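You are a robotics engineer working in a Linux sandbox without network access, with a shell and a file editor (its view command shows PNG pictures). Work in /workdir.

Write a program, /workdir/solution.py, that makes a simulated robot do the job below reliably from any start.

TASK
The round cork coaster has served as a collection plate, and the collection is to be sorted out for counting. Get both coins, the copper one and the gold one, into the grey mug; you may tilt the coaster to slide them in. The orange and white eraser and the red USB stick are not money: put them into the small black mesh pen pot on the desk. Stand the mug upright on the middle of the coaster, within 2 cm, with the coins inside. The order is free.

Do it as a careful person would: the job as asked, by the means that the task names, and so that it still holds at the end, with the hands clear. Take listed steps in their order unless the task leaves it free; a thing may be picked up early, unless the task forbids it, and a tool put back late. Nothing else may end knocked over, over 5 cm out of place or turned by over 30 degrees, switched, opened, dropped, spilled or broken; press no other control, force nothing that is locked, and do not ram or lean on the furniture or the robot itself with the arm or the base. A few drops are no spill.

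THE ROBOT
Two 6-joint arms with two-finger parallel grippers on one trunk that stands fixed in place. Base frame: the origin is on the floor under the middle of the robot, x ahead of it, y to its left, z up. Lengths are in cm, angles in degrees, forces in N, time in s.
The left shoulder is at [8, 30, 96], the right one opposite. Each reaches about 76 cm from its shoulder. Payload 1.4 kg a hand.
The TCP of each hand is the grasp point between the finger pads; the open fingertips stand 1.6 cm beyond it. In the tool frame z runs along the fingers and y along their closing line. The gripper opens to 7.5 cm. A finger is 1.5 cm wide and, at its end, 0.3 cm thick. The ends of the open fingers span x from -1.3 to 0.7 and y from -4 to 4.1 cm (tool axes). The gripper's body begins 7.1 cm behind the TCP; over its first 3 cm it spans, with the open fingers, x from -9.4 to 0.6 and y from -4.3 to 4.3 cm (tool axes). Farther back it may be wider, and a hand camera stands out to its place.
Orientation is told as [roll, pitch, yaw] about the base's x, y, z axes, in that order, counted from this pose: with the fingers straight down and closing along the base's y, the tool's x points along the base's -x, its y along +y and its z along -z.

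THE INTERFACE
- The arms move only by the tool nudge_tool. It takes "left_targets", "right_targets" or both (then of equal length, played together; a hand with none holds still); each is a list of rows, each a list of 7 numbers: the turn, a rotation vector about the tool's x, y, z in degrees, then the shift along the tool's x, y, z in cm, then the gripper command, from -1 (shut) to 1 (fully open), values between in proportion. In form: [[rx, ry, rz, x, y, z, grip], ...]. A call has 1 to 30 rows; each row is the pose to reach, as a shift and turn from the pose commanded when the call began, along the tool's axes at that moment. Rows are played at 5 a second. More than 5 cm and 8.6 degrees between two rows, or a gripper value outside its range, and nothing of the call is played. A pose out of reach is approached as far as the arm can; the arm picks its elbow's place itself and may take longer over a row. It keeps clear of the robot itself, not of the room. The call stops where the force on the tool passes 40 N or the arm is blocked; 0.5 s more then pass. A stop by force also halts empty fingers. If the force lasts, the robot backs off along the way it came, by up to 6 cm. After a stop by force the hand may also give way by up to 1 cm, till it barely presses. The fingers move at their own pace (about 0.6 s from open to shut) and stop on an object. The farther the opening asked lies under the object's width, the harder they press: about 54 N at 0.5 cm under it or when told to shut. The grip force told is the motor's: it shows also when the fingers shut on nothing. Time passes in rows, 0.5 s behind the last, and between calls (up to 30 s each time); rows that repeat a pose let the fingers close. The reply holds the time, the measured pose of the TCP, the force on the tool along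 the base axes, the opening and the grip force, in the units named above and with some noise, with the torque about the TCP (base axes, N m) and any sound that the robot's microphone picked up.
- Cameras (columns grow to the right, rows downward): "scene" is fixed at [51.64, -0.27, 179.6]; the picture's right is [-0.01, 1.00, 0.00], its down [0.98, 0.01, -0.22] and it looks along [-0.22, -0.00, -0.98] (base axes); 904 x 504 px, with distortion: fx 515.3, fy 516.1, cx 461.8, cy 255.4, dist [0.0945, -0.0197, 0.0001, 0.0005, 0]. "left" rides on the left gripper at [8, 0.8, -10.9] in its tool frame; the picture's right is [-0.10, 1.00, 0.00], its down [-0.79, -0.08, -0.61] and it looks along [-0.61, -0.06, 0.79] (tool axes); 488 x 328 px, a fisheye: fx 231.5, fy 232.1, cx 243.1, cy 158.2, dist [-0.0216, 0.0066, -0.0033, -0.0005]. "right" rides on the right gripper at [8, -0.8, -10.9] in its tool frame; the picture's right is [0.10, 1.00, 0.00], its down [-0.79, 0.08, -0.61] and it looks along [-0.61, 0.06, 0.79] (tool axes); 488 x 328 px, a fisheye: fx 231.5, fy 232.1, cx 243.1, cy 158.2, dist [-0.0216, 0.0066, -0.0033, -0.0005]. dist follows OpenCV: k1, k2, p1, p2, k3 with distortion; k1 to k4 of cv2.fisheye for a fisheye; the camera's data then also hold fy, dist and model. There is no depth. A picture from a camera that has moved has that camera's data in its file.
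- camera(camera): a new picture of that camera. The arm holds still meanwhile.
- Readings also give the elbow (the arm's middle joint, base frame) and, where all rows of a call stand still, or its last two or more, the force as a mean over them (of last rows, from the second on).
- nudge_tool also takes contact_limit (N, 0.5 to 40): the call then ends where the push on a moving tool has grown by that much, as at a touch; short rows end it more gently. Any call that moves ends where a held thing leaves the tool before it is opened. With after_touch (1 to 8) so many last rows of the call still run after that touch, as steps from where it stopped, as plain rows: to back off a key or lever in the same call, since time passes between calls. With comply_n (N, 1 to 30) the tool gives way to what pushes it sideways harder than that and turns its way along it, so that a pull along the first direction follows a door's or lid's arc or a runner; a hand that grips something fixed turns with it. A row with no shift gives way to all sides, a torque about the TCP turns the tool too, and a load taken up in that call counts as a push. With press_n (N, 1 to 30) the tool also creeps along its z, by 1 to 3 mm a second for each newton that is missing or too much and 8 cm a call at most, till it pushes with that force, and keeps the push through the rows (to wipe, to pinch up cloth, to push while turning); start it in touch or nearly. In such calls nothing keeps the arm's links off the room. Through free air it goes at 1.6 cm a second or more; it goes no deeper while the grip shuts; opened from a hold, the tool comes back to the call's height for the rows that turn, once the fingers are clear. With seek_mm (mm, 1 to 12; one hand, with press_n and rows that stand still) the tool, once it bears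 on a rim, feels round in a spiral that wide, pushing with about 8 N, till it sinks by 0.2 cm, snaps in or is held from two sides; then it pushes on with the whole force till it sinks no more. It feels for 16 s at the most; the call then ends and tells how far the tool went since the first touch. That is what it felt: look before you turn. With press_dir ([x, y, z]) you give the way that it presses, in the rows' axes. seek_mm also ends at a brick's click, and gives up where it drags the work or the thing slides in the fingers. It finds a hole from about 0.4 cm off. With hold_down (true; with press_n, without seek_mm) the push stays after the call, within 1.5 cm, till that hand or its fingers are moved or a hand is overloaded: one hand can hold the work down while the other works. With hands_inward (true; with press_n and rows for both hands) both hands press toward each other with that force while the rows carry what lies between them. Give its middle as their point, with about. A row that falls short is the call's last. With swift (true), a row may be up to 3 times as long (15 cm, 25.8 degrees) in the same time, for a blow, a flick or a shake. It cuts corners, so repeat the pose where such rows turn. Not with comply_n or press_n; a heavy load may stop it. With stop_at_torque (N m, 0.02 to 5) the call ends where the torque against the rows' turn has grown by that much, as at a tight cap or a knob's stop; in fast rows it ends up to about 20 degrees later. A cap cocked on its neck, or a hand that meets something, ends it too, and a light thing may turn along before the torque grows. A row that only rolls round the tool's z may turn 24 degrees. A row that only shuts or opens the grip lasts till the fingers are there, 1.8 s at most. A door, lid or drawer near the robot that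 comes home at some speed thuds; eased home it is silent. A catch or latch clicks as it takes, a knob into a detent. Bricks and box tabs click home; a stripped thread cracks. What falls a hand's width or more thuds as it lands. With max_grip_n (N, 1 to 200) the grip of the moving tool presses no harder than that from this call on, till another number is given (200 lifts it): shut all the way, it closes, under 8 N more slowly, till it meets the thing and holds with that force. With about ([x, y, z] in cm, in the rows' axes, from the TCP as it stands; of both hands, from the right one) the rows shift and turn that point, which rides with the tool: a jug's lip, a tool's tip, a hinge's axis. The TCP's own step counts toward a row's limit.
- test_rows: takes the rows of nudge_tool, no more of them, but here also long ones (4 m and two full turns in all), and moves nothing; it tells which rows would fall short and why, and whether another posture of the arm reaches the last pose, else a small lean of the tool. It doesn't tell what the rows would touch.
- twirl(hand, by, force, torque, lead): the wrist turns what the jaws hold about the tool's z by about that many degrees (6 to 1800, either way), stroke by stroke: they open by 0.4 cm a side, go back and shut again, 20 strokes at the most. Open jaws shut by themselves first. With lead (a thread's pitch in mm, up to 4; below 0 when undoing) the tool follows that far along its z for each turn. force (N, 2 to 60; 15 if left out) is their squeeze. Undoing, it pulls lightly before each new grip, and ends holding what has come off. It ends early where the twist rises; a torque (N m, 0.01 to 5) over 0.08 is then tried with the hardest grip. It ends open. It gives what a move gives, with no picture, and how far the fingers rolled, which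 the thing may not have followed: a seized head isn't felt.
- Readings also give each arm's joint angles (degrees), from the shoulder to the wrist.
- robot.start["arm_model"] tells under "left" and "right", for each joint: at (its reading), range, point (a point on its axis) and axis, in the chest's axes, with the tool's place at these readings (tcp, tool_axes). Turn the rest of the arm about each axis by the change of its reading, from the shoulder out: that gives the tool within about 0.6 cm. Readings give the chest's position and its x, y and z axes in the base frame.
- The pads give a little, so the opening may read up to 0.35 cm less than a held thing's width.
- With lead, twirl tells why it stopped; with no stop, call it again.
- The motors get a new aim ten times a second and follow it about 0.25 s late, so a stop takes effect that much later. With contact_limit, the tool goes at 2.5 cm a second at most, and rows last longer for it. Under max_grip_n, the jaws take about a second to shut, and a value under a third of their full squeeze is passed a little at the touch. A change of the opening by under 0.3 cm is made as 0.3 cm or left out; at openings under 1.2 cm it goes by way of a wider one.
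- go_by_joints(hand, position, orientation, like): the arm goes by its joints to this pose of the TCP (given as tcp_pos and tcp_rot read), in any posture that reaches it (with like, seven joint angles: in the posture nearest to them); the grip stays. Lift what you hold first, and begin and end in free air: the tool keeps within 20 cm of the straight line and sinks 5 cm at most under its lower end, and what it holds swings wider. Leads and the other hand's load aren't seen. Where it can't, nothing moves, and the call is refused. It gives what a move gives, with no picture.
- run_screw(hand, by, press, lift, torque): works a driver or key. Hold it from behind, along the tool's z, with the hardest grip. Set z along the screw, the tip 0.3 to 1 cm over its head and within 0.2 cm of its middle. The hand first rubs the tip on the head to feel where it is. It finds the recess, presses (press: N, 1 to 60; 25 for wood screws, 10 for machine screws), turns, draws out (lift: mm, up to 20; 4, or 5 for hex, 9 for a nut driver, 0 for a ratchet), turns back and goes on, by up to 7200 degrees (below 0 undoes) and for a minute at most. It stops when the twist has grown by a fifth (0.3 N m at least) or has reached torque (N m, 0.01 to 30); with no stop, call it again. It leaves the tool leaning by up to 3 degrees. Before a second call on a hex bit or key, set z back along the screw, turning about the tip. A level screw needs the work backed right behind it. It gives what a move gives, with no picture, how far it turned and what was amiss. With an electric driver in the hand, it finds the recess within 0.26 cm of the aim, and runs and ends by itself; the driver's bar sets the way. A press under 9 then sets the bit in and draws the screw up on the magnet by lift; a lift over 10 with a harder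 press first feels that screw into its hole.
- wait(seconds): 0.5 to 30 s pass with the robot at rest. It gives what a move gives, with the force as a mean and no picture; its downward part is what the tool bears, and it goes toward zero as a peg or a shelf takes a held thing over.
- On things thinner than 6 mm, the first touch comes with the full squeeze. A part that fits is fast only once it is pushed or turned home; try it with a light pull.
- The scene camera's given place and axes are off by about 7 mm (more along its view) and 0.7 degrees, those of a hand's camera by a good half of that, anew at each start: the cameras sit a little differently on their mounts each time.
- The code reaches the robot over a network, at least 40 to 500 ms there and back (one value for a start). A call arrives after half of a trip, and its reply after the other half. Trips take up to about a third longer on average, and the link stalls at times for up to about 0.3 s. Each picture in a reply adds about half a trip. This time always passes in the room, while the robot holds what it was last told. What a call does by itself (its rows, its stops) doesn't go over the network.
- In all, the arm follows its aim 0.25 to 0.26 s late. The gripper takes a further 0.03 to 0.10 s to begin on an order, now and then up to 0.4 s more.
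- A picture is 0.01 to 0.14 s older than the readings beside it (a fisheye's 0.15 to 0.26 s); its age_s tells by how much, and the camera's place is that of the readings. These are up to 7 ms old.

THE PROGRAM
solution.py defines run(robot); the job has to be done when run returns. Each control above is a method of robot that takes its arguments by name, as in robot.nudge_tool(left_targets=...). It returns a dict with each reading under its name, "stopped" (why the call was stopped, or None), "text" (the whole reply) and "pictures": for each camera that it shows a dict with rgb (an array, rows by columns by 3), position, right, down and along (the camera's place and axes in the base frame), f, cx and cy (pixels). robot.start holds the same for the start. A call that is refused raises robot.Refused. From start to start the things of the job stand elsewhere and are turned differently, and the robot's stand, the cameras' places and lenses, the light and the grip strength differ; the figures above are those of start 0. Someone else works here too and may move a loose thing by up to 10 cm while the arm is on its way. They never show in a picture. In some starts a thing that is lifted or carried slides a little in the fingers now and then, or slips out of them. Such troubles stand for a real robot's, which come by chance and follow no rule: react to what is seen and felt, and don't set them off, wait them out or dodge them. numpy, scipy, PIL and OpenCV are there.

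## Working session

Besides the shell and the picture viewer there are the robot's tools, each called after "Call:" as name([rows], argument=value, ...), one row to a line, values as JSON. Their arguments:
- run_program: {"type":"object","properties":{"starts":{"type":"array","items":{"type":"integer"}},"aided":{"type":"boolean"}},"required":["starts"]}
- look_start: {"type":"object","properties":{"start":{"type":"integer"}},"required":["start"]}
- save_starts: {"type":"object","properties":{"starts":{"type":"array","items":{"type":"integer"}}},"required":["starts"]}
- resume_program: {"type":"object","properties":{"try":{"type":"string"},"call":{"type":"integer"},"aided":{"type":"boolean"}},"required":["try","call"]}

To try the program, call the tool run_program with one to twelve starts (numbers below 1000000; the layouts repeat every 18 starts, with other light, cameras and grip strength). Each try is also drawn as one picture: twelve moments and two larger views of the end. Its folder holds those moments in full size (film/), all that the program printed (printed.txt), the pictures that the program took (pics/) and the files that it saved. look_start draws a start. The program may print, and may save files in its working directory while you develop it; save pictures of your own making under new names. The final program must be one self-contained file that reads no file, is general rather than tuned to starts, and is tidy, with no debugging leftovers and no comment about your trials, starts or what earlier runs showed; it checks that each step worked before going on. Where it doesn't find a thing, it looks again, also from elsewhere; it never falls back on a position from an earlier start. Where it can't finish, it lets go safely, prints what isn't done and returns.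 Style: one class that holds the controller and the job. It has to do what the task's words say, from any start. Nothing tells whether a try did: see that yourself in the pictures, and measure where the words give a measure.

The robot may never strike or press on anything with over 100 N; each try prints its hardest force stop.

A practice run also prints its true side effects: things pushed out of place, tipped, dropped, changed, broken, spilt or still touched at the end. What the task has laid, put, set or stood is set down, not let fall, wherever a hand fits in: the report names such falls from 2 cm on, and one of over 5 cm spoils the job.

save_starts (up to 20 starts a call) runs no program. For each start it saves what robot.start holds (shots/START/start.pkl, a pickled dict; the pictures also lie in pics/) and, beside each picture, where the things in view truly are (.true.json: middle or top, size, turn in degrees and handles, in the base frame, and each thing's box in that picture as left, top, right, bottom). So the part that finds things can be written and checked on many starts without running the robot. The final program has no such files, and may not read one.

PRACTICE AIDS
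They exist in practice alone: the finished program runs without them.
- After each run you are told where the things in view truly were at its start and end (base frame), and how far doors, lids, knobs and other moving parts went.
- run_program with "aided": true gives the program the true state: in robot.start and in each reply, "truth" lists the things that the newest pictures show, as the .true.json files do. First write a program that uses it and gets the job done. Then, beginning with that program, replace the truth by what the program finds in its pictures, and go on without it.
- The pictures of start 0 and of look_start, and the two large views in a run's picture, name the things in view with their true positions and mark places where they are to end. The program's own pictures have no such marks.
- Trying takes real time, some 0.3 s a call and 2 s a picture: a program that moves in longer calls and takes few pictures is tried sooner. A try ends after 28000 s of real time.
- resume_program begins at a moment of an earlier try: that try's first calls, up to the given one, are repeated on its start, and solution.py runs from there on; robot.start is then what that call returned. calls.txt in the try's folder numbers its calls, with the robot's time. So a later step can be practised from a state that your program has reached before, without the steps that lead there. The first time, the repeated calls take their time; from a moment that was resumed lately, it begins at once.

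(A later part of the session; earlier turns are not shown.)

```bash
cd /workdir && wc -l src/*.py && cat src/d_job.py
```

```text
  100 src/a_head.py
  370 src/b_vision.py
   99 src/c_arm.py
 1000 src/d_job.py
 1569 total

class Sorter:
    """Drives the arms and does the job.

    Places are kept in the scene camera's frame. Each hand has a shift and a tilt that lead
    from its readings to that frame. A step that goes wrong raises RuntimeError and is tried again;
    a thing that shows in no view at all raises LookupError.
    """

    def __init__(self, robot):
        self.robot, self.reading = robot, robot.start
        self.arms = {hand: arm_of(robot.start, hand) for hand in HANDS}
        self.home = {hand: self.read_pose(hand) for hand in HANDS}
        self.opening = dict.fromkeys(HANDS, FULL_OPEN)
        self.shift = {hand: np.zeros(3) for hand in HANDS}
        self.tilt = {hand: np.eye(3) for hand in HANDS}
        self.mounts = {hand: [] for hand in HANDS}
        self.levelled = set()
        self.places, self.yaws = {}, {}
        self.coins, self.no_coins = [], []
        self.coins_in_mug = self.mug_placings = 0
        self.mug_miss = {hand: np.zeros(3) for hand in HANDS}
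        self.coaster_is_clear, self.coaster_drift = False, np.zeros(3)
        self.held = self.first_view = self.last_tool = self.last_placer = None
        self.taken, self.failed_tools = set(), []

    # -------------------------------------------------------------- moving

    def read_pose(self, hand):
        roll, pitch, yaw = self.reading[f"{hand}_tcp_rot"]
        return np.array(self.reading[f"{hand}_tcp_pos"], float), tool_axes(yaw, -pitch, roll)

    def pose(self, hand):
        position, tool = self.read_pose(hand)
        return position + self.shift[hand], self.tilt[hand] @ tool

    def solve(self, hand, positions, tools):
        return inverse(self.arms[hand], positions - self.shift[hand], self.tilt[hand].T @ tools)

    def send(self, hand, rows, **options):
        """Plays rows of a turn and a shift. False if they were cut short."""
        grip = 2 * self.opening[hand] / FULL_OPEN - 1
        targets = [[float(value) for value in (*row, grip)] for row in rows]
        try:
            self.reading = self.robot.nudge_tool(**{f"{hand}_targets": targets}, **options)
        except self.robot.Refused as refusal:
            raise RuntimeError(f"a move was refused: {refusal}") from refusal
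        stopped = self.reading["stopped"]
        if self.held and self.held["hand"] == hand and (stopped or not self.grip_is_firm()):
            self.mind_slip(hand)
        if stopped and "left the tool" not in stopped:
            raise RuntimeError(f"the {hand} hand was {stopped}")
        return not stopped

    def grip_is_firm(self):
        hand, width = self.held["hand"], self.held["width"]
        return self.reading[f"{hand}_gripper_force"] > 4 and abs(self.reading[f"{hand}_opening"] - width) < 0.06

    def mind_slip(self, hand):
        """Holds still till a slipping thing has come to rest, and tells whether the fingers still have it."""
        self.reading = self.robot.wait(seconds=1.5)
        name, width = self.held["name"], self.reading[f"{hand}_opening"]
        if width < 0.3 * self.held["width"] + 0.1:
            self.held = None
            raise RuntimeError(f"the {name} slipped out of the fingers")
        self.held["width"] = width
        if name == "mug" and not self.held["landing"]:
            raise RuntimeError("the mug slid in the fingers")

    def play(self, hand, path, pace=3.0):
        poses = in_rows(self.pose(hand), path, pace)
        for first in range(0, len(poses), 26):
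            position, tool = self.pose(hand)
            rows = [np.r_[turn_vector(tool.T @ t), tool.T @ (p - position)] for p, t in poses[first:first + 26]]
            if not self.send(hand, rows):
                return

    def move(self, hand, position, tool, within=0.3, pace=2.0):
        """Goes straight to a pose, and makes up for what the soft joints leave of the way."""
        for attempt in range(5):
            now, now_tool = self.pose(hand)
            aside, above, twist = apart(now, position), abs(now[2] - position[2]), angle_between(tool, now_tool)
            if aside < within and above < max(within, 0.6) and twist < 1 + 2 * within:
                return
            if attempt < 4:
                self.play(hand, [(position, tool)], pace)
        if aside > 1.3 or above > 2 or twist > 5:
            raise RuntimeError(f"the {hand} hand stays {max(aside, above):.1f} cm and {twist:.0f} degrees off its aim")

    def rise(self, hand, by):
        position, tool = self.pose(hand)
        self.move(hand, position + by * UP, tool, within=1.0, pace=1.2)

    def column(self, hand, position, tool):
        """Poses from this one straight up to the travel height, leaning outward where the arm needs it."""
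        if position[2] > TRAVEL_HEIGHT - 0.7:
            return [(position, tool)]
        heights = np.linspace(position[2], TRAVEL_HEIGHT, int((TRAVEL_HEIGHT - position[2]) / 2) + 2)[1:]
        sideways = unit(heading(position - self.arms[hand]["points"][0]) - 90)
        tools = turn(np.outer(np.arange(0, 46, 3), sideways)) @ tool
        positions = np.array([at_height(position, z) for z in heights for _ in tools])
        reached = self.solve(hand, positions, np.tile(tools, (len(heights), 1, 1)))[1].reshape(len(heights), -1)
        return [(position, tool)] + [(at_height(position, z), tools[row.argmax()]) for z, row in zip(heights, reached)]

    def travel(self, hand, position, tool, within=0.3):
        """Goes to a pose over the tops of the things on the desk."""
        now, now_tool = self.pose(hand)
        if apart(now, position) > 2.5 or angle_between(tool, now_tool) > 20:
            ascent, top = self.column(hand, now, now_tool), self.column(hand, position, tool)[-1]
            ends = self.solve(hand, *map(np.array, zip(ascent[-1], top)))[0]
            steps = int(np.degrees(np.abs(ends[1] - ends[0]).max()) / 4.5) + 2
            positions, tools = forward(self.arms[hand], np.linspace(*ends, steps)[1:-1])[:2]
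            across = [(at_height(p, max(p[2], TRAVEL_HEIGHT - 0.5)), self.tilt[hand] @ t)
                      for p, t in zip(positions + self.shift[hand], tools)]
            self.play(hand, ascent[1:] + across + [top])
            self.move(hand, *top, within=1.2)
        if self.pose(hand)[0][2] > position[2] + 4:
            self.lower(hand, position, tool, within=2.0)
        self.move(hand, position, tool, within)

    def lower(self, hand, position, tool, within=0.5):
        """Goes down in short steps, and gives up as soon as something bears the hand."""
        column = self.column(hand, position, tool)[::-1]
        path = in_rows(column[0], column, 0.4)
        for _ in range(16):
            height = self.pose(hand)[0][2]
            if height < position[2] + within:
                return
            self.play(hand, [next((pose for pose in path if pose[0][2] < height - 1.5), path[-1])], 1.0)
            if self.reading[f"{hand}_wrist_force"][2] > 9:
                break
        raise RuntimeError(f"something is in the way under the {hand} hand")

    def press_down(self, hand, rows, slide=np.zeros(3), force=4, **options):
        """Bears down lightly for a number of rows, which may also slide along."""
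        tool = self.pose(hand)[1]
        steps = [np.r_[0, 0, 0, tool.T @ slide * (k + 1) / rows] for k in range(rows)]
        self.send(hand, steps, press_n=force, press_dir=(-tool.T @ UP).tolist(), **options)

    def touch_down(self, hand):
        """Goes down gently till the hand sinks no more."""
        for rows in (9, 4, 4, 4, 4):
            height = self.pose(hand)[0][2]
            self.press_down(hand, rows, force=4 if rows > 4 else 5)
            if rows == 4 and height - self.pose(hand)[0][2] < 0.12:
                return

    def set_fingers(self, hand, opening, **options):
        self.opening[hand] = min(opening, FULL_OPEN)
        self.send(hand, [np.zeros(6)] * 2, **options)

    def grasp(self, hand, name, widths, force, shape, pressing=False):
        """Shuts the fingers and checks that they hold a thing of the right width. Its shape is in the base frame."""
        before = self.opening[hand]
        if pressing:
            self.opening[hand] = 0.0
            self.press_down(hand, rows=6, max_grip_n=force)
        self.set_fingers(hand, 0.0, max_grip_n=force)
        width = self.reading[f"{hand}_opening"]
        if not widths[0] < width < widths[1]:
            self.set_fingers(hand, before)
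            raise RuntimeError(f"the fingers missed the {name}: they shut to {width:.1f} cm")
        position, tool = self.pose(hand)
        self.taken.add(name)
        self.held = dict(hand=hand, name=name, width=width, pose=(position, tool), shape=(shape - position) @ tool,
                         landing=False)

    def holds(self, name):
        return self.held is not None and self.held["name"] == name

    def release(self, hand, gap):
        width, self.held = self.held["width"], None
        self.set_fingers(hand, width + gap)
        if self.reading[f"{hand}_opening"] < min(width + gap / 2, FULL_OPEN - 0.2):
            self.set_fingers(hand, width + gap)

    def park(self, hand):
        position, tool = self.home[hand]
        if np.linalg.norm(self.read_pose(hand)[0] - position) > 2.5:
            self.travel(hand, position + self.shift[hand], self.tilt[hand] @ tool, within=1.0)

    # -------------------------------------------------------------- planning

    def room(self, hand, positions, tools, opening, target, load):
        """For each pose, how much room the hand and its load have beyond a safety margin."""
        shape, radii = hand_shape(hand, opening)
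        shape, radii = np.vstack([shape, load]), np.r_[radii, np.zeros(len(load))]
        points = positions[:, None] + shape @ tools.swapaxes(1, 2)
        read = (positions - self.shift[hand])[:, None] + shape @ (self.tilt[hand].T @ tools).swapaxes(1, 2)
        plate = np.maximum(np.abs(read) - [PLATE_FRONT, PLATE_SIDE, PLATE_TOP], 0)
        gaps = [np.linalg.norm(plate, axis=-1) - 0.4, np.where(radii > 0, points[..., 2] - DESK - 2.2, 99)]
        other, other_tool = self.pose(HANDS[hand == "left"])
        for *middle, radius in ((0, 0, -3, 6), (-4.4, 0, -11, 8), (8, 0, -11, 4)):
            gaps.append(np.linalg.norm(points - other - other_tool @ middle, axis=-1) - radius)
        for name, radius, wall in (("mug", MUG_RADIUS, MUG_WALL), ("pen pot", POT_RADIUS, 0.3)):
            if name in self.places and target != f"carried {name}":
                margin = 0.5 if name == target else 1.2
                gaps.append(distance_to_tube(points, self.places[name], radius, wall) - margin)
                if name == "mug" and name in self.yaws:
                    gaps += [np.linalg.norm(points - point, axis=-1) - 1.0 - margin
                             for point in handle_points(self.places[name], self.yaws[name])]
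        return (np.min(gaps, axis=0) - radii).min(1)

    def pose_costs(self, hand, positions, tools, opening, target=None, load=np.zeros((0, 3))):
        """How awkward each pose is: infinite if out of reach or in something's way."""
        joints, reached = self.solve(hand, positions, tools)
        low, high = self.arms[hand]["limits"].T
        strain = np.clip(1 - np.degrees(np.minimum(joints - low, high - joints)) / 14, 0, 1)
        room = self.room(hand, positions, tools, opening, target, load)
        stretch = np.linalg.norm((positions - self.arms[hand]["points"][0])[:, :2], axis=1) - 42
        cost = (strain ** 2).sum(1) + np.clip(1 - room / 2, 0, 1) ** 2 + (np.maximum(stretch, 0) / 20) ** 2
        return np.where(reached & (room > 0), cost, np.inf)

    def best_of(self, hand, costs, tools, **plan):
        """The cheapest option. It favours the hand's present heading and shuns grips that have failed."""
        swing = np.abs(wrapped(heading(tools[:, :, 1]) - heading(self.pose(hand)[1][:, 1])))
        costs = costs + 0.002 * swing + 0.2 * (swing > 12)
        for tool in self.failed_tools:
            costs = costs + 0.5 * (angle_between(tools, tool) < 20)
        best = costs.argmin()
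        return dict({key: values[best] for key, values in plan.items()}, hand=hand, cost=costs[best], tool=tools[best])

    def outward(self, hand, place):
        return heading(place - self.arms[hand]["points"][0])

    def plan_look(self, hand, place, height=TRAVEL_HEIGHT):
        """A pose above a place, from which the hand's camera sees it."""
        yaws, leans = choices(self.outward(hand, place) + np.arange(-60, 61, 20), np.arange(-20, 46, 5))
        tools, back = tool_axes(yaws, leans), np.tan(np.radians(leans)) * max(0.0, height - place[2] - 5)
        positions = at_height(place, height) - back[:, None] * unit(yaws)
        costs = np.maximum(leans / 40, -leans / 15) + self.pose_costs(hand, positions, tools, FULL_OPEN)
        return self.best_of(hand, costs, tools, position=positions)

    def plan_pinch(self, hand, coin):
        """How to pinch a coin by its edge, with both fingertips on the surface that it lies on."""
        floor, coaster = self.floor_under(coin), self.places["coaster"]
        yaws, leans = choices(self.outward(hand, coin) + np.arange(-105, 106, 7.5), [0, 8, 16, 24, 32])
        tools, aims = tool_axes(yaws, leans), np.c_[np.minimum(leans / 40, 0.4), 0 * leans, TIP + 0 * leans]
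        positions = resting_positions(coin, floor, tools, aims, COIN_OPENING)
        costs = leans / 6 + sum(self.pose_costs(hand, positions + z * UP, tools, COIN_OPENING) for z in (0, 3))
        for side in (-90, 90):
            tips = coin + (COIN_OPENING / 2 + 0.15) * unit(yaws + side)
            inside = COASTER_RADIUS - np.linalg.norm((tips - coaster)[:, :2], axis=1)
            costs += 2 * np.clip(1 - (inside if floor > DESK else -inside), 0, 2)
            for other in self.coins:
                if apart(other, coin) > 1:
                    costs += 2 * np.clip(COIN_RADIUS + 1.3 - np.linalg.norm((tips - other)[:, :2], axis=1), 0, 2)
        return self.best_of(hand, costs, tools, position=positions, aim=aims, opening=[COIN_OPENING] * len(yaws))

    def plan_bar_grip(self, hand, name, pull=0):
        """How to take the eraser or the USB stick: by its sides if the arm allows, else by its ends."""
        bar, place = BARS[name], self.places[name] + pull
        plans = []
        for quarter, width, skews in ((0, bar["width"], [-14, -7, 0, 7, 14]), (90, bar["length"], [0])):
            flips, skews, leans, rolls = choices([0, 180], skews, np.arange(4, 41, 4), [-12, -6, 0, 6, 12])
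            count, opening = len(flips), min(width + 2 * BAR_CLEARANCE, FULL_OPEN)
            tools = tool_axes(self.yaws[name] + quarter + flips + skews, leans, rolls)
            aims = np.tile([0, 0, 1.15], (count, 1))
            positions = resting_positions(place, DESK, tools, aims, opening)
            costs = (skews / 16) ** 2 + (rolls * (width + 1.7) / 50) ** 2 + ((leans - 12) / 35) ** 2
< truncated lines 267-708 >
...)
        return None

    def coaster_is_cramped(self, hand):
        """Whether the coaster lies close under the robot's plate, and may still be drawn out a little."""
        return self.places["coaster"][0] - self.shift[hand][0] < PLATE_FRONT + 8 and self.coaster_drift[0] < 2.2

    def pull_coaster(self, pull):
        """Draws the coaster along with the fingertips on its leading side, clear of the coins."""
        before, ways = self.places["coaster"], np.arange(-90, 91, 30)
        spots = before + 3.6 * unit(heading(pull) + ways)
        costs = (ways / 120) ** 2 + sum(5 * (np.linalg.norm(spots - coin, axis=1) < COIN_RADIUS + 1.2) for coin in self.coins)
        hand = self.best_hand(lambda hand: self.plan_drag(hand, spots, costs, pull)["cost"], "pull the coaster")
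        self.level(hand)
        self.drag(self.workable(self.plan_drag(hand, spots, costs, pull), "pull the coaster"), pull)
        self.survey("coaster")
        self.coaster_drift += self.places["coaster"] - before

    def ready_coaster(self):
        """Draws the coaster back if a slipping mug has knocked it away, and out if the mug has no room on it."""
        self.coins = []
        for _ in range(3):
            drift = np.linalg.norm(self.coaster_drift)
            if drift > 4.4 and self.floor_under(self.places["mug"]) == DESK:
                self.pull_coaster(-self.coaster_drift * (1 - 2.2 / drift))
            elif all(self.coaster_is_cramped(hand) and np.isinf(self.plan_mug_move(hand)["cost"]) for hand in HANDS):
                self.pull_coaster(OUT_OF_THE_CORNER)
            else:
                return

    def pinch(self, hand, coin):
        def look():
            view = self.view(hand)
            if self.floor_under(coin) > DESK and self.pose(hand)[0][2] > DESK + 4:
                self.spot(view, "coaster", 6)
            found = self.spot_coins(view, self.places["coin"], 1.9)
            if not found:
                raise RuntimeError("the coin isn't where it was")
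            self.places["coin"] = found[0]
            return view

        self.places["coin"] = coin
        plan = self.home_in(hand, lambda: self.plan_pinch(hand, self.places["coin"]), look, "pinch the coin", above=3)
        self.straddle(hand, "coin", plan, look, slack=(0.3, 0.45))
        self.grasp(hand, "coin", (1.8, 2.7), 200, cylinder(self.places["coin"], COIN_RADIUS, 0), pressing=True)
        self.rise(hand, 3)

    def place_mug(self):
        """Stands the mug on the coaster. True once the scene camera shows it on the middle."""
        if not self.coaster_is_clear:
            raise LookupError("the coaster isn't known to be clear of coins")
        before = self.places["coaster"]
        self.survey("mug", "coaster")
        if "mug" in self.taken:
            self.coaster_drift += self.places["coaster"] - before
        if self.mug_is_centred():
            return True
        if self.last_placer and apart(self.places["mug"], self.mug_goal()) < 2.5:
            self.mug_miss[self.last_placer] += 0.7 * (self.places["mug"] - self.mug_goal()) * [1, 1, 0]
        self.last_placer = None
        self.ready_coaster()
        hand = self.best_hand(lambda hand: self.plan_mug_move(hand)["cost"], "carry the mug to the coaster")
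        self.level(hand)
        self.opening[hand] = RIM_OPENING
        plan = self.home_in(hand, lambda: self.plan_mug_move(hand), lambda: self.look_again(hand, "mug"),
                            "carry the mug to the coaster")
        self.move(hand, plan["position"] + (RIM_GRIP_DEPTH + 1) * UP, plan["tool"], within=0.2)
        self.lower(hand, plan["position"], plan["tool"])
        self.grasp(hand, "mug", (0.1, 1.5), 200, cylinder(self.places["mug"], MUG_RADIUS + 0.2, MUG_HEIGHT))
        self.take_up(hand)
        self.bring_over_coaster(hand, plan["swing"])
        self.set_down(hand, RIM_OPENING - 0.6)
        self.mug_placings, self.last_placer = self.mug_placings + 1, hand
        return False

    def mug_goal(self, swing=0):
        """Where the rim's middle is to be, once the mug has been turned by the swing."""
        return self.places["coaster"] + MUG_HEIGHT * UP - MUG_OUTLINE_SHIFT / 3 * unit(self.yaws["mug"] + swing)

    def bring_over_coaster(self, hand, swing):
        """Carries the lifted mug till it hangs just over its goal."""
        rim, (position, tool) = self.places["mug"], self.held["pose"]
        twist = turn(swing * UP)
        tool = twist @ tool
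        lead = LANDING_DRIFT * unit(heading(tool[:, 1]) - 90) + self.mug_miss[hand]
        offset = twist @ (position - rim) - lead
        for _ in range(4):
            goal = self.mug_goal(swing)
            self.carry(hand, goal + offset + (MUG_LIFT - COASTER_THICK) * UP, tool)
            view = self.view(hand)
            offset = twist @ (position - self.held_rim(view)) - lead
            if self.floor_under(rim) == DESK:
                self.aim_at_coaster(view)
            if apart(goal, self.mug_goal(swing)) < 2:
                break
        self.move(hand, self.mug_goal(swing) + offset + 1.2 * UP, tool, within=0.2)
        self.places["mug"], self.yaws["mug"] = self.mug_goal(swing), self.yaws["mug"] + swing

    def held_rim(self, view):
        """Where the rim of the held mug truly was when it was taken. A mug that hangs low would push the coaster."""
        def find(doubt):
            return find_round_thing(dict(self.load_view(view), doubt=doubt), "mug", rim, 2, self.floor_under(rim))

        rim = self.places["mug"]
        found = find((2, 1.0)) or find((8, 1.2))
        if found is None or found[1][2] > 0.75:
            raise RuntimeError("the mug has slid down in the fingers")
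        return at_height(found[0], rim[2]) if apart(found[0], rim) < 1.2 else rim

    def aim_at_coaster(self, view):
        """Looks for the coaster past the held mug. That view and the one of the mug count alike for the hand's shift."""
        hand = view["camera"]
        shift = self.shift[hand].copy()
        if not self.spot(view, "coaster"):
            self.notice_moves({"coaster"})
        self.shift[hand][:2] = (self.shift[hand][:2] + shift[:2]) / 2

    def mug_is_centred(self):
        """Whether the mug's foot is on the coaster's middle. At first its outline with the handle has to be, too."""
        mug, coaster = self.places["mug"], self.places["coaster"]
        outline = mug + MUG_OUTLINE_SHIFT * unit(self.yaws["mug"])
        return apart(mug, coaster) < 1.4 and (apart(outline, coaster) < 1.9 or self.mug_placings > 2)

    def take_up(self, hand):
        """Lifts the mug in small steps, as its weight bends the soft wrist and would drag it sideways."""
        position, tool = self.pose(hand)
        for _ in range(14):
            lift = self.pose(hand)[0][2] - position[2]
            if lift > MUG_LIFT - 0.6:
                return
            self.play(hand, [(position + min(lift + 0.8, MUG_LIFT) * UP, tool)])
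        raise RuntimeError("the mug doesn't come off the desk")

    def carry(self, hand, position, tool):
        """Carries the mug low over the desk, in short steps, so that a mug that has slid down isn't dragged."""
        way = in_rows(self.pose(hand), [(position, tool)], 3.0)
        if self.room(hand, *map(np.array, zip(*way)), 1.0, "carried mug", self.held["shape"]).min() < -0.35:
            raise RuntimeError("the mug can't be carried straight there")
        for pose in way:
            self.play(hand, [pose], 1.2)
            now, now_tool = self.pose(hand)
            if now[2] > pose[0][2] + 1.3 or angle_between(now_tool, pose[1]) > 8:
                raise RuntimeError("the hand doesn't keep to its way with the mug")
            if 3 < apart(pose[0], position) < COASTER_RADIUS + MUG_RADIUS + 2.5:
                self.held_rim(self.view(hand))
        self.move(hand, position, tool, within=0.5, pace=1.2)

    def set_down(self, hand, gap):
        self.held["landing"] = True
        self.touch_down(hand)
        self.release(hand, gap)
        self.rise(hand, 4)

    def stow(self, name):
        """Puts the eraser or the USB stick into the pen pot. True once it is seen in there."""
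        view = self.survey("pen pot")
        seen = (not self.is_at_pot(name) and self.spot(view, name, None)) or self.spot(view, name)
        if not seen or self.is_at_pot(name):
            if name in self.taken and (seen or self.in_pot(view, name)):
                return True
            self.survey(name)
        bar = BARS[name]
        load = box([-bar["length"] / 2, bar["length"] / 2], [-bar["width"] / 2, bar["width"] / 2], [TIP - 0.5])
        drops = {hand: self.plan_drop(hand, "pen pot", load, 3)["cost"] for hand in HANDS}
        costs = {hand: self.plan_bar_grip(hand, name)["cost"] + drops[hand] for hand in HANDS}
        if np.isinf(min(costs.values())):
            self.free_bar(self.best_hand(drops.get, "reach into the pen pot"), name)
            return False
        hand = min(costs, key=costs.get)
        self.level(hand)
        self.take_bar(hand, name)
        self.drop_into(hand, "pen pot", 0.9)
        self.places[name] = at_height(self.places["pen pot"], DESK)
        return False

    def is_at_pot(self, name):
        return name in self.places and apart(self.places[name], self.places["pen pot"]) < POT_RADIUS

    def free_bar(self, hand, name):
        """Draws a bar that lies too far away or too near the pen pot to a place where the hand can take it."""
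        def make_plan(way):
            place = self.places[name]
            extent = ((self.bar_shape(name, place, self.yaws[name]) - place) @ way).max()
            behind, top = at_height(place - (extent + 1.2) * way, DESK), at_height(place, DESK + BARS[name]["height"])
            return self.plan_drag(hand, np.array([behind, top]), [0, 2], 5.5 * way)

        self.level(hand)
        self.look_at(hand, name)
        way = min(unit(np.arange(0, 360, 45)),
                  key=lambda way: make_plan(way)["cost"] + self.plan_bar_grip(hand, name, 5 * way)["cost"])
        self.taken.add(name)
        self.drag(self.workable(make_plan(way), f"free the {name}"), 5.5 * way)

    def bar_shape(self, name, middle, yaw):
        bar = BARS[name]
        corners = box([-0.5, 0, 0.5], [-0.5, 0.5], [-0.5, 0.5]) * [bar["length"], bar["width"], bar["height"]]
        return middle + corners @ turn(yaw * UP).T

    def take_bar(self, hand, name):
        def look():
            if plan["lean"] < 30:  # with more lean the camera is too low to judge distances
                self.spot(self.view(hand), name, 4)

        self.look_at(hand, name)
        plan = self.home_in(hand, lambda: self.plan_bar_grip(hand, name), lambda: self.look_again(hand, name),
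                            f"take the {name}", above=3)
        by_ends = plan["width"] == BARS[name]["length"]
        self.straddle(hand, name, plan, look, (0.45, 0.7) if by_ends else (1.0, 1.1))
        self.opening[hand] = min(plan["width"] + 0.9, FULL_OPEN)
        self.press_down(hand, rows=6)
        position, tool = self.pose(hand)
        middle = self.places[name] - tool[:, 1] * ((self.places[name] - position) @ tool[:, 1])
        self.grasp(hand, name, (BARS[name]["height"] - 0.4, plan["width"] + 0.8), 25,
                   self.bar_shape(name, middle, self.yaws[name]))
        self.rise(hand, 3)

    def check_load(self, view):
        """Notes where the held bar now sits in the fingers."""
        name, (position, tool) = self.held["name"], self.held["pose"]
        found = find_bar(self.load_view(view), name, position, 3)
        if found and apart(found[0], position + tool @ self.held["shape"].mean(0)) < 2:
            self.held["shape"] = (self.bar_shape(name, *found) - position) @ tool

    def in_pot(self, view, name):
        """Whether a thing's colour shows inside the pen pot, if need be from a hand above it."""
        def shows(view):
            pot = self.places["pen pot"]
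            rgb, seen, points = plan_view(view, pot, POT_RADIUS, DESK + 1, 0.15)
            seen &= np.linalg.norm((points - pot)[..., :2], axis=-1) < POT_RADIUS - 0.2
            area = ((colour_of(blurred(rgb, 1.5), name) > 16) & seen).sum() * 0.15 ** 2
            DEBUG.append(('area', round(area, 1)))
            return area > 1.5

        if shows(view):
            return True
        hand = self.nearest_hand("pen pot")
        return shows(posed(self.look_at(hand, "pen pot")["unposed"], *self.pose(hand)))

    def put_back(self):
        """Sets a held mug down on the spot, and any other held thing where it was taken from."""
        if not self.held:
            return
        hand, (position, tool) = self.held["hand"], self.held["pose"]
        try:
            if not self.holds("mug"):
                self.travel(hand, position + 1.5 * UP, tool)
        finally:
            if self.held:
                self.set_down(hand, 3 if self.holds("mug") else 1.5)

    def note_setback(self, trouble):
        print(f"Setback: {trouble}.")
        if self.last_tool is not None:
            self.failed_tools.append(self.last_tool)
        self.last_tool = None

    def persist(self, step, tries=7):
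        """Repeats a step till it tells that its part of the job is done."""
        self.failed_tools = []
        for _ in range(tries):
            try:
                self.put_back()
                if step():
                    return True
            except (RuntimeError, ValueError) as trouble:
                self.note_setback(trouble)
            except LookupError as trouble:
                self.note_setback(trouble)
                break
        return False

    def prepare(self):
        """Finds everything, and levels the hand that will reach for the pen pot while the mug stands near it."""
        self.survey("mug", "coaster", "pen pot")
        self.level(self.nearest_hand("pen pot"))
        return True

    def park_both(self):
        for hand in HANDS:
            self.park(hand)
        return True

    def run(self):
        """Does the parts of the job. A second round takes up what is left and checks the mug once more."""
        parts = {"getting both coins into the mug": self.move_coin,
                 "standing the mug on the middle of the coaster": self.place_mug,
                 "putting the eraser into the pen pot": lambda: self.stow("eraser"),
                 "putting the USB stick into the pen pot": lambda: self.stow("USB stick")}
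        self.persist(self.prepare, 2)
        undone = [part for part, step in parts.items() if not self.persist(step)]
        undone = [part for part, step in parts.items()
                  if (part in undone or step == self.place_mug) and not self.persist(step)]
        if not self.persist(self.park_both, 3):
            undone.append("taking the hands back to their places")
        print("Not done: " + "; ".join(undone) + "." if undone else "The job is done.")


def run(robot):
    Sorter(robot).run()
```

```bash
cd /workdir && sed -n 266,490p src/d_job.py
```

```text
    def plan_drop(self, hand, name, load, opening):
        """How to hold a load over the middle of the mug or the pen pot, as deep inside as it fits."""
        rim = self.places[name]
        yaws, leans, depths = choices(self.outward(hand, rim) + np.arange(-60, 61, 15), np.arange(5, 51, 5),
                                      [-0.8, 1.0, 1.6, 2.2, 2.8])
        tools = tool_axes(yaws, leans)
        positions = rim - tools @ load.mean(0)
        positions[:, 2] = rim[2] - depths - (tools[:, 2] @ np.vstack([load, finger_shape(opening)]).T).min(1)
        costs = ((leans - 20) / 30) ** 2 - 0.6 * depths + self.pose_costs(hand, positions, tools, opening, name, load)
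        return self.best_of(hand, costs, tools, position=positions)

    def plan_mug_move(self, hand):
        """How to take the mug by its wall and carry it upright to the coaster."""
        rim, goal = self.places["mug"], self.mug_goal()
        yaws, sides, leans, swings = choices(self.outward(hand, rim) + np.arange(-90, 91, 15), [-90, 90],
                                             np.arange(0, 46, 7.5), [-50, -25, 0, 25, 50])
        tools, spokes = tool_axes(yaws, leans), (MUG_RADIUS - MUG_WALL / 2) * unit(yaws + sides)
        offsets = spokes - tools @ [0, 0, TIP] - RIM_GRIP_DEPTH * UP
        costs = ((leans - 18) / 30) ** 2 + (swings / 70) ** 2
        costs += 3 * np.clip(1 - np.abs(wrapped(yaws + sides - self.yaws["mug"])) / 80, 0, 1)
        room = goal[0] - self.shift[hand][0] - PLATE_FRONT
        costs += 3 * (room + 7.5 * unit(self.yaws["mug"] + swings)[:, 0] < 2) + (np.inf if room < MUG_RADIUS + 1 else 0)
        costs += self.pose_costs(hand, rim + offsets, tools, RIM_OPENING, "mug")
        for share, lift in ((0, MUG_LIFT), (0.5, MUG_LIFT), (1, MUG_LIFT), (1, 0)):
            swing, middle = turn(np.outer(share * swings, UP)), rim + share * (goal - rim) + lift * UP
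            positions = middle + (swing @ offsets[..., None])[..., 0]
            costs += self.pose_costs(hand, positions, swing @ tools, RIM_OPENING, "carried mug") / 2
        return self.best_of(hand, costs, tools, position=rim + offsets, swing=swings)

    def plan_drag(self, hand, spots, spot_costs, pull):
        """How to set the shut fingertips on one of the spots and draw them along."""
        picks, yaws, leans, rolls = choices(range(len(spots)), self.outward(hand, spots[0]) + np.arange(-140, 141, 20),
                                            np.arange(-30, 46, 15), [-24, 0, 24])
        picks, tools = picks.astype(int), tool_axes(yaws, leans, rolls)
        positions = spots[picks] - tools @ [0, 0, TIP]
        costs = np.take(spot_costs, picks) + (leans / 40) ** 2 + (rolls / 30) ** 2
        costs += sum(self.pose_costs(hand, positions + shift, tools, 0) for shift in (0, pull, 6 * UP))
        return self.best_of(hand, costs, tools, position=positions)

    def best_hand(self, cost, job):
        costs = {hand: cost(hand) for hand in HANDS}
        hand = min(costs, key=costs.get)
        if np.isinf(costs[hand]):
            raise RuntimeError(f"neither arm can {job}")
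        return hand

    def nearest_hand(self, name):
        return self.best_hand(lambda hand: self.plan_look(hand, self.places[name])["cost"], f"reach the {name}")

    # -------------------------------------------------------------- seeing

    def view(self, camera):
        """A new picture, with the camera's corrected place and a mask of what the robot itself hides."""
        if camera in HANDS:
            self.reading = self.robot.wait(seconds=0.5)
        picture = self.robot.camera(camera=camera)["pictures"][camera]
        view = dict(picture, rgb=balanced(picture["rgb"]), camera=camera, position=np.array(picture["position"]),
                    axes=np.column_stack([picture[key] for key in ("right", "down", "along")]),
                    clear=np.ones(picture["rgb"].shape[:2], np.float32))
        return self.hand_view(camera, view) if camera in HANDS else self.scene_view(view)

    def scene_view(self, view):
        shift = (self.shift["left"] + self.shift["right"]) * [0.4, 0.4, 0]
        hide(view, shift + box([-8, PLATE_FRONT], [-PLATE_SIDE, 0, PLATE_SIDE], [PLATE_BOTTOM, PLATE_TOP]))
        for hand, arm in self.arms.items():
            joints = np.radians(np.array(self.reading[f"{hand}_joint angles"])[None, arm["used"]])
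            points = shift + forward(arm, joints)[2][0]
            for link in zip(points[:-1], points[1:]):
                hide(view, np.vstack([cylinder(end, 5.0, 0) for end in link]))
            position, tool = self.read_pose(hand)
            hide(view, shift + position + hand_shape(hand, self.reading[f"{hand}_opening"])[0] @ tool.T)
        return dict(view, pivot=view["position"], doubt=(0, 0), clear=cv2.erode(view["clear"], np.ones((9, 9))))

    def hand_view(self, hand, view):
        position, tool = self.read_pose(hand)
        opening = self.reading[f"{hand}_opening"]
        view.update(position=tool.T @ (view["position"] - position), axes=tool.T @ view["axes"])
        if opening > FULL_OPEN - 0.1 and len(self.mounts[hand]) < 3:
            self.mounts[hand].append(mount_shift(view, opening))
        if self.mounts[hand]:
            view["position"] = view["position"] + max(self.mounts[hand], key=lambda found: found[1])[0]
        view["clear"][:] = 0
        cv2.circle(view["clear"], (int(view["cx"]), int(view["cy"])), int(view["f"]), 1, -1)
        for finger in np.split(finger_shape(opening), 2):
            hide(view, finger)
        hide(view, box([-9.4, 0.6], np.linspace(-6, 6, 7), [-7.1, -12]))
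        view["past load"] = view["clear"].copy()
        if self.held and self.held["hand"] == hand:
            hide(view, self.held["shape"])
        view["clear"] = cv2.erode(view["clear"], np.ones((5, 5)))
        view["doubt"] = (2, 0.6) if hand in self.levelled else (4, 1.2)
        return dict(posed(view, *self.pose(hand)), unposed=view)

    def floor_under(self, place):
        on_coaster = "coaster" in self.places and apart(place, self.places["coaster"]) < COASTER_RADIUS - 0.4
        return DESK + COASTER_THICK * on_coaster

    def news(self, view, *places):
        """A scene view that is blocked wherever it still looks as it did at first, except round the given places."""
        now, before = (blurred(log_colours(v["rgb"]), 1.5) for v in (view, self.first_view))
        change = np.abs(now - before - np.median(now - before, axis=(0, 1))).max(-1)
        changed = ((change > 0.12) | (self.first_view["clear"] == 0)).astype(np.float32)
        for place in places:
            cv2.circle(changed, project(view, place).astype(int).tolist(), 18, 1, -1)
        return dict(view, clear=view["clear"] * cv2.dilate(changed, np.ones((21, 21))))

    def without(self, view, *names):
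        """The view, blocked where it shows the mug or the coaster."""
        view = dict(view, clear=view["clear"].copy())
        for name, radius, height in (("mug", MUG_RADIUS + 0.1, MUG_HEIGHT), ("coaster", COASTER_RADIUS, 0)):
            if name in names and name in self.places:
                hide(view, cylinder(self.places[name], radius, height))
        return view

    def load_view(self, view):
        """A hand's view of what it holds, as if the hand were still where it took that."""
        return dict(posed(view["unposed"], *self.held["pose"]), clear=view["past load"])

    def spot(self, view, name, reach=NEAR):
        """Looks for a thing round its last place or, without a reach, anywhere in the view, and notes its place."""
        camera = view["camera"]
        if reach and name in self.places:
            centre = self.places[name]
        else:
            centre, reach = (WORK_MIDDLE, WORK_REACH) if camera == "scene" else (self.pose(camera)[0], 16)
        if camera in HANDS:
            view = posed(view["unposed"], *self.pose(camera))
        place = (self.spot_bar if name in BARS else self.spot_round_thing)(view, name, centre, reach)
        if place is None:
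            return False
        if camera in HANDS and name in self.places:
            shift = self.shift[camera] + (self.places[name] - place) * [1, 1, 0]
            if apart(self.places[name], place) < 3.5 and np.hypot(*shift[:2]) < 6:
                self.shift[camera] = shift  # the thing wasn't moved: it is the hand that stands off
                return True
        self.places[name] = place
        return True

    def spot_bar(self, view, name, centre, reach):
        """The middle of the eraser or the USB stick. From close by, its known heading tells which end is which."""
        if view["camera"] == "scene" and name in self.taken:
            view = self.news(view, self.places[name])
        found = find_bar(self.without(view, "mug", "coaster"), name, centre, reach)
        if found is None:
            return None
        place, yaw = found
        if view["position"][2] < TRAVEL_HEIGHT + 3 and apart(place, centre) < 3.5:
            turned = wrapped(yaw - self.yaws[name])
            if abs(turned) > 150:
                place, yaw = place - (BARS[name]["length"] - BARS[name]["coloured"]) * unit(yaw), yaw - 180
            elif abs(turned) > 30:
                return None
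        self.yaws[name] = yaw
        return place

    def spot_round_thing(self, view, name, centre, reach):
        """The middle of a round thing's top. In a hand's view it also shows the hand's true tilt and height."""
        camera = view["camera"]
        if name == "coaster" and not self.holds("mug"):
            view = self.without(view, "mug")
        floor = self.floor_under(self.places["mug"]) if "mug" in self.places else DESK
        found = find_round_thing(view, name, centre, reach, floor)
        if found is None and name == "mug" and 5.3 < apart(centre, self.places.get("coaster", centre)) < 10:
            lean = 7 * unit(heading(centre - self.places["coaster"]) + 90)  # half on the coaster, it leans away
            view = dict(corrected(dict(view, pivot=centre), np.r_[-lean[:2], -0.45]), pivot=view["pivot"])
            found = find_round_thing(view, name, centre, reach, floor)
        if found is None:
            return None
        place, error = found
        if camera in HANDS:
            self.tilt[camera] = turn([*error[:2], 0]) @ self.tilt[camera]
            self.shift[camera][2] += error[2]
        if name == "mug" and (camera == "scene" or name not in self.yaws):
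            scores = handle_scores(corrected(view, error), place)
            if scores.max() > 0.07 or name not in self.yaws:
                self.yaws[name] = 10.0 * scores.argmax()
        return place

    def spot_coins(self, view, centre, reach):
        """Notes the coins that a hand's view shows round a place."""
        view = posed(view["unposed"], *self.pose(view["camera"]))
        on_coaster = self.floor_under(centre) > DESK
        score, points = coin_scores(view, centre, reach, self.places["coaster"] if on_coaster else None)
        score[np.linalg.norm((points - centre)[..., :2], axis=-1) > reach] = 0
        return peaks(score, points, 0.28, 1.6 * COIN_RADIUS)

    def stray_coins(self, view):
        """Coin-like spots on the desk that weren't there at first and haven't been looked at closely."""
        if view["camera"] == "scene":
            score, points = coin_scores(self.news(view), WORK_MIDDLE, WORK_REACH)
        else:
            score, points = coin_scores(view, self.pose(view["camera"])[0], NEAR)
        for place in self.no_coins + [self.places[name] for name in ("mug", "pen pot", "coaster") if name in self.places]:
            score[np.linalg.norm((points - place)[..., :2], axis=-1) < 4] = 0
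        return peaks(score, points, 0.6, 2 * COIN_RADIUS)

    def views_round(self, place=None):
        """Views of the desk: with the arms parked, then with each arm elsewhere, the one nearer to a place first."""
        self.park_both()
        yield self.view("scene")
        for hand in HANDS if place is not None and place[1] > 0 else HANDS[::-1]:
            inward = 1 if hand == "right" else -1
            base = self.arms[hand]["points"][0]
            for way, reach in ((50, 32), (25, 46), (0, 26), (-30, 34))[:4 if hand == "right" else 2]:
                position = at_height(base + reach * unit(inward * way), TRAVEL_HEIGHT + 2)
                self.travel(hand, position, tool_axes(inward * way, reach - 26), within=1.0)
                yield self.view("scene")
                yield self.view(hand)
            self.park(hand)

    def survey(self, *needed):
        """Finds the needed things anew, and the tall things too if the first view shows them. Gives that view."""
        missing, first = set(needed), None
        for view in self.views_round(self.places.get(needed[0])):
            for name in THINGS:
                if name in missing or (first is None and name not in BARS):
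                    if self.spot(view, name) or (name in missing & set(self.places) and self.spot(view, name, None)):
                        missing.discard(name)
            first = first or view
            self.first_view = self.first_view or view
            if not missing:
                if view is not first:
                    self.park_both()
                return first
```

```bash
cd /workdir && sed -n 490,712p src/d_job.py
```

```text
                return first
        raise LookupError(f"the {' and the '.join(sorted(missing))} can't be seen")

    def notice_moves(self, names):
        """Notes the new places of things that the scene camera shows to have been moved. Gives their names."""
        view, moved = self.view("scene"), []
        for name in THINGS:
            if name in names and name in self.places:
                place, yaw = self.places[name], self.yaws.get(name)
                if self.spot(view, name) and apart(place, self.places[name]) > 3:
                    moved.append(name)
                else:
                    self.places[name], self.yaws[name] = place, yaw
        return moved

    def look_again(self, hand, name):
        """Finds a thing from the hand; failing that, the scene camera has to show it moved. Minds the tall things."""
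        view = self.view(hand)
        seen = self.spot(view, name)
        tall = {"pen pot"} if self.holds("mug") else {"pen pot", "mug"}
        moved = self.notice_moves(tall - {name} if seen else tall | {name})
        if not seen and name not in moved:
            raise RuntimeError(f"the {hand} hand doesn't see the {name}")
        return view

    def level(self, hand):
        """Learns where a hand's camera sits, from the open fingers, and how the hand stands off, from a round thing."""
        if hand in self.levelled:
            return
        self.set_fingers(hand, FULL_OPEN)
        self.view(hand)
        unclear = {"mug": 0, "pen pot": 1, "coaster": 9 if self.floor_under(self.places["mug"]) > DESK else 0}
        name = min(unclear.keys() & self.places.keys(),
                   key=lambda name: self.plan_look(hand, self.places[name])["cost"] + unclear[name])
        expected = self.places[name]
        self.look_at(hand, name)
        seen = self.places[name]
        if apart(seen, expected) > 3:  # the scene camera tells how much of that is the hand's own offset
            self.survey(name)
            if apart(seen, self.places[name]) < 6:
                self.shift[hand] += (self.places[name] - seen) * [1, 1, 0]
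        self.levelled.add(hand)
        for other in set(HANDS) - self.levelled:
            self.shift[other][:2] = self.shift[hand][:2]

    # -------------------------------------------------------------- approaching and taking

    def workable(self, plan, job):
        if np.isinf(plan["cost"]):
            raise RuntimeError(f"the {plan['hand']} arm has no way to {job}")
        self.last_tool = plan["tool"]
        return plan

    def home_in(self, hand, make_plan, look, job, above=None):
        """Goes above the planned pose and looks, until the look leaves the plan standing. It notes the view there.

        It stays at the travel height unless told how far above the pose to go.
        """
        view = None
        for _ in range(6):
            plan = self.workable(make_plan(), job)
            position, tool = plan["position"], plan["tool"]
            position, tool = self.column(hand, position, tool)[-1] if above is None else (position + above * UP, tool)
            now, now_tool = self.pose(hand)
            if view and apart(now, position) < 2.2 and angle_between(tool, now_tool) < 18:
                return dict(plan, view=view)
            self.opening[hand] = plan.get("opening", self.opening[hand])
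            self.travel(hand, position, tool, within=0.4 if above else 0.9)
            view = look()
        raise RuntimeError(f"the {hand} hand finds no steady way to {job}")

    def look_at(self, hand, name, height=TRAVEL_HEIGHT):
        """Finds a thing from a hand above it, and gives the view."""
        return self.home_in(hand, lambda: self.plan_look(hand, self.places[name], height),
                            lambda: self.look_again(hand, name), f"look at the {name}", above=0)["view"]

    def straddle(self, hand, name, plan, look, slack):
        """Sets the open fingertips down on both sides of a thing, and corrects them by what the camera then shows.

        The slack is how far they may stand off along the fingers' faces and along their closing line.
        """
        position, tool = plan["position"], plan["tool"]
        self.opening[hand] = plan["opening"]
        for attempt in range(4):
            self.move(hand, position + 1.6 * UP, tool, within=0.2)
            above = self.pose(hand)[0]
            self.touch_down(hand)
            drift, too_high = self.pose(hand)[0] - above, self.pose(hand)[0][2] - position[2]
            if too_high > 1.3:
                raise RuntimeError(f"the fingertips came down on something {too_high:.1f} cm high")
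            self.shift[hand][2] -= too_high
            look()
            now, now_tool = self.pose(hand)
            miss = (self.places[name] - now - now_tool @ plan["aim"]) * [1, 1, 0]
            across = abs(miss @ tool[:, 1])
            along = np.linalg.norm(miss - (miss @ tool[:, 1]) * tool[:, 1])
            DEBUG.append(('high', round(float(too_high), 2), (miss @ tool).round(2)[:2].tolist()))
            if along < slack[0] + 0.05 * attempt and across < slack[1]:
                return
            position = at_height(now + miss - 0.7 * drift, position[2])
            self.rise(hand, 1.6)
        raise RuntimeError(f"the fingertips don't come to stand beside the {name}")

    def drag(self, plan, pull):
        """Sets the shut fingertips down and draws them along, with a second go for what the soft arm holds back."""
        hand = plan["hand"]
        self.opening[hand] = 0.0
        self.travel(hand, plan["position"] + 1.6 * UP, plan["tool"], within=0.25)
        self.press_down(hand, rows=12, force=3)
        end = self.pose(hand)[0] + pull
        for share in (1, 0.7):
            rest = share * (end - self.pose(hand)[0]) * [1, 1, 0]
            self.press_down(hand, rows=int(5 + 2 * np.linalg.norm(rest)), slide=rest, force=2)
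        self.rise(hand, 3)

    def drop_into(self, hand, name, gap):
        """Lets the held thing go inside the mug or the pen pot. After a setback it reaches in another way."""
        for attempt in range(3):
            try:
                self.reach_into(hand, name, gap)
                break
            except RuntimeError as trouble:
                if not self.held or attempt == 2:
                    raise
                self.note_setback(trouble)
        self.release(hand, gap)
        self.rise(hand, 4)

    def reach_into(self, hand, name, gap):
        """Brings the held thing over the mug or the pen pot and lowers it as far as it fits."""
        def make_plan():
            return self.plan_drop(hand, name, self.held["shape"], self.held["width"] + gap)

        def look():
            view = self.look_again(hand, name)
            if self.held["name"] in BARS:
                self.check_load(view)
            return view

        plan = self.home_in(hand, make_plan, look, f"reach into the {name}")
        position, tool = plan["position"], plan["tool"]
        self.move(hand, at_height(position, max(position[2] + 1, self.places[name][2] + 3.2)), tool, within=0.2)
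        self.lower(hand, position, tool, within=0.7)

    # -------------------------------------------------------------- the job

    def move_coin(self):
        """Takes one coin to the mug. True once both were let go inside it and none shows on the desk."""
        view = self.survey("coaster", "mug")
        if self.coins_in_mug < 2:
            found = self.coin_on_coaster() or self.coin_on_desk(self.views_round(), WORK_REACH)
            if not found:
                raise LookupError("a coin is missing: it shows neither on the coaster nor on the desk")
        else:
            found = self.coin_on_desk([view], 20)
            if not found:
                return True
        self.pinch(*found)
        self.drop_into(found[0], "mug", 0.7)
        self.coins_in_mug += 1
        self.coaster_is_clear |= self.coins_in_mug >= 2
        return False

    def coin_hand(self, place):
        """Chooses and readies the hand for a coin near a place."""
        def cost(hand):
            return (self.plan_look(hand, place)["cost"] / 4 + min(self.plan_pinch(hand, place)["cost"], 9)
                    + self.plan_drop(hand, "mug", COIN_IN_HAND, 3.0)["cost"])

        self.coins = []
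        hand = self.best_hand(cost, "take a coin to the mug")
        self.level(hand)
        self.opening[hand] = COIN_OPENING
        return hand

    def coin_on_coaster(self):
        """A hand and the coin on the coaster that is easiest to take, or None."""
        if self.mug_placings:
            return None
        hand = self.coin_hand(self.places["coaster"])
        for _ in range(3):
            self.coins = self.look_for_coins(hand, TRAVEL_HEIGHT) or self.look_for_coins(hand, DESK + 8)
            self.coaster_is_clear = not self.coins
            if self.coaster_is_clear:
                return None
            costs = [self.plan_pinch(hand, coin)["cost"] for coin in self.coins]
            if min(costs) < 2.5 or not self.coaster_is_cramped(hand):
                break
            self.pull_coaster(OUT_OF_THE_CORNER)
        return hand, self.coins[int(np.argmin(costs))]

    def look_for_coins(self, hand, height):
        """The coins that the coaster shows to a hand at that height, if the hand can get there."""
        if height < TRAVEL_HEIGHT and np.isinf(self.plan_look(hand, self.places["coaster"], height)["cost"]):
            return []
        view = self.look_at(hand, "coaster", height)
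        return self.spot_coins(view, self.places["coaster"], COASTER_RADIUS - 0.5)[:2 - self.coins_in_mug]

    def coin_on_desk(self, views, reach):
        """A hand and a coin that the views show on the desk within reach of the mug, or None."""
        for view in views:
            for place in self.stray_coins(view):
                if apart(place, self.places["mug"]) > reach or all(self.plan_pinch(h, place)["cost"] > 9 for h in HANDS):
                    continue
                self.park_both()
                hand = self.coin_hand(place)
                plan = self.workable(self.plan_look(hand, place), "look at the stray coin")
                self.travel(hand, plan["position"], plan["tool"], within=1.0)
                self.coins = self.spot_coins(self.view(hand), place, 3.5)
                if self.coins:
                    return hand, self.coins[0]
                self.no_coins.append(place)
                self.park(hand)
        return None

    def coaster_is_cramped(self, hand):
        """Whether the coaster lies close under the robot's plate, and may still be drawn out a little."""
        return self.places["coaster"][0] - self.shift[hand][0] < PLATE_FRONT + 8 and self.coaster_drift[0] < 2.2

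    def pull_coaster(self, pull):
        """Draws the coaster along with the fingertips on its leading side, clear of the coins."""
        before, ways = self.places["coaster"], np.arange(-90, 91, 30)
        spots = before + 3.6 * unit(heading(pull) + ways)
```

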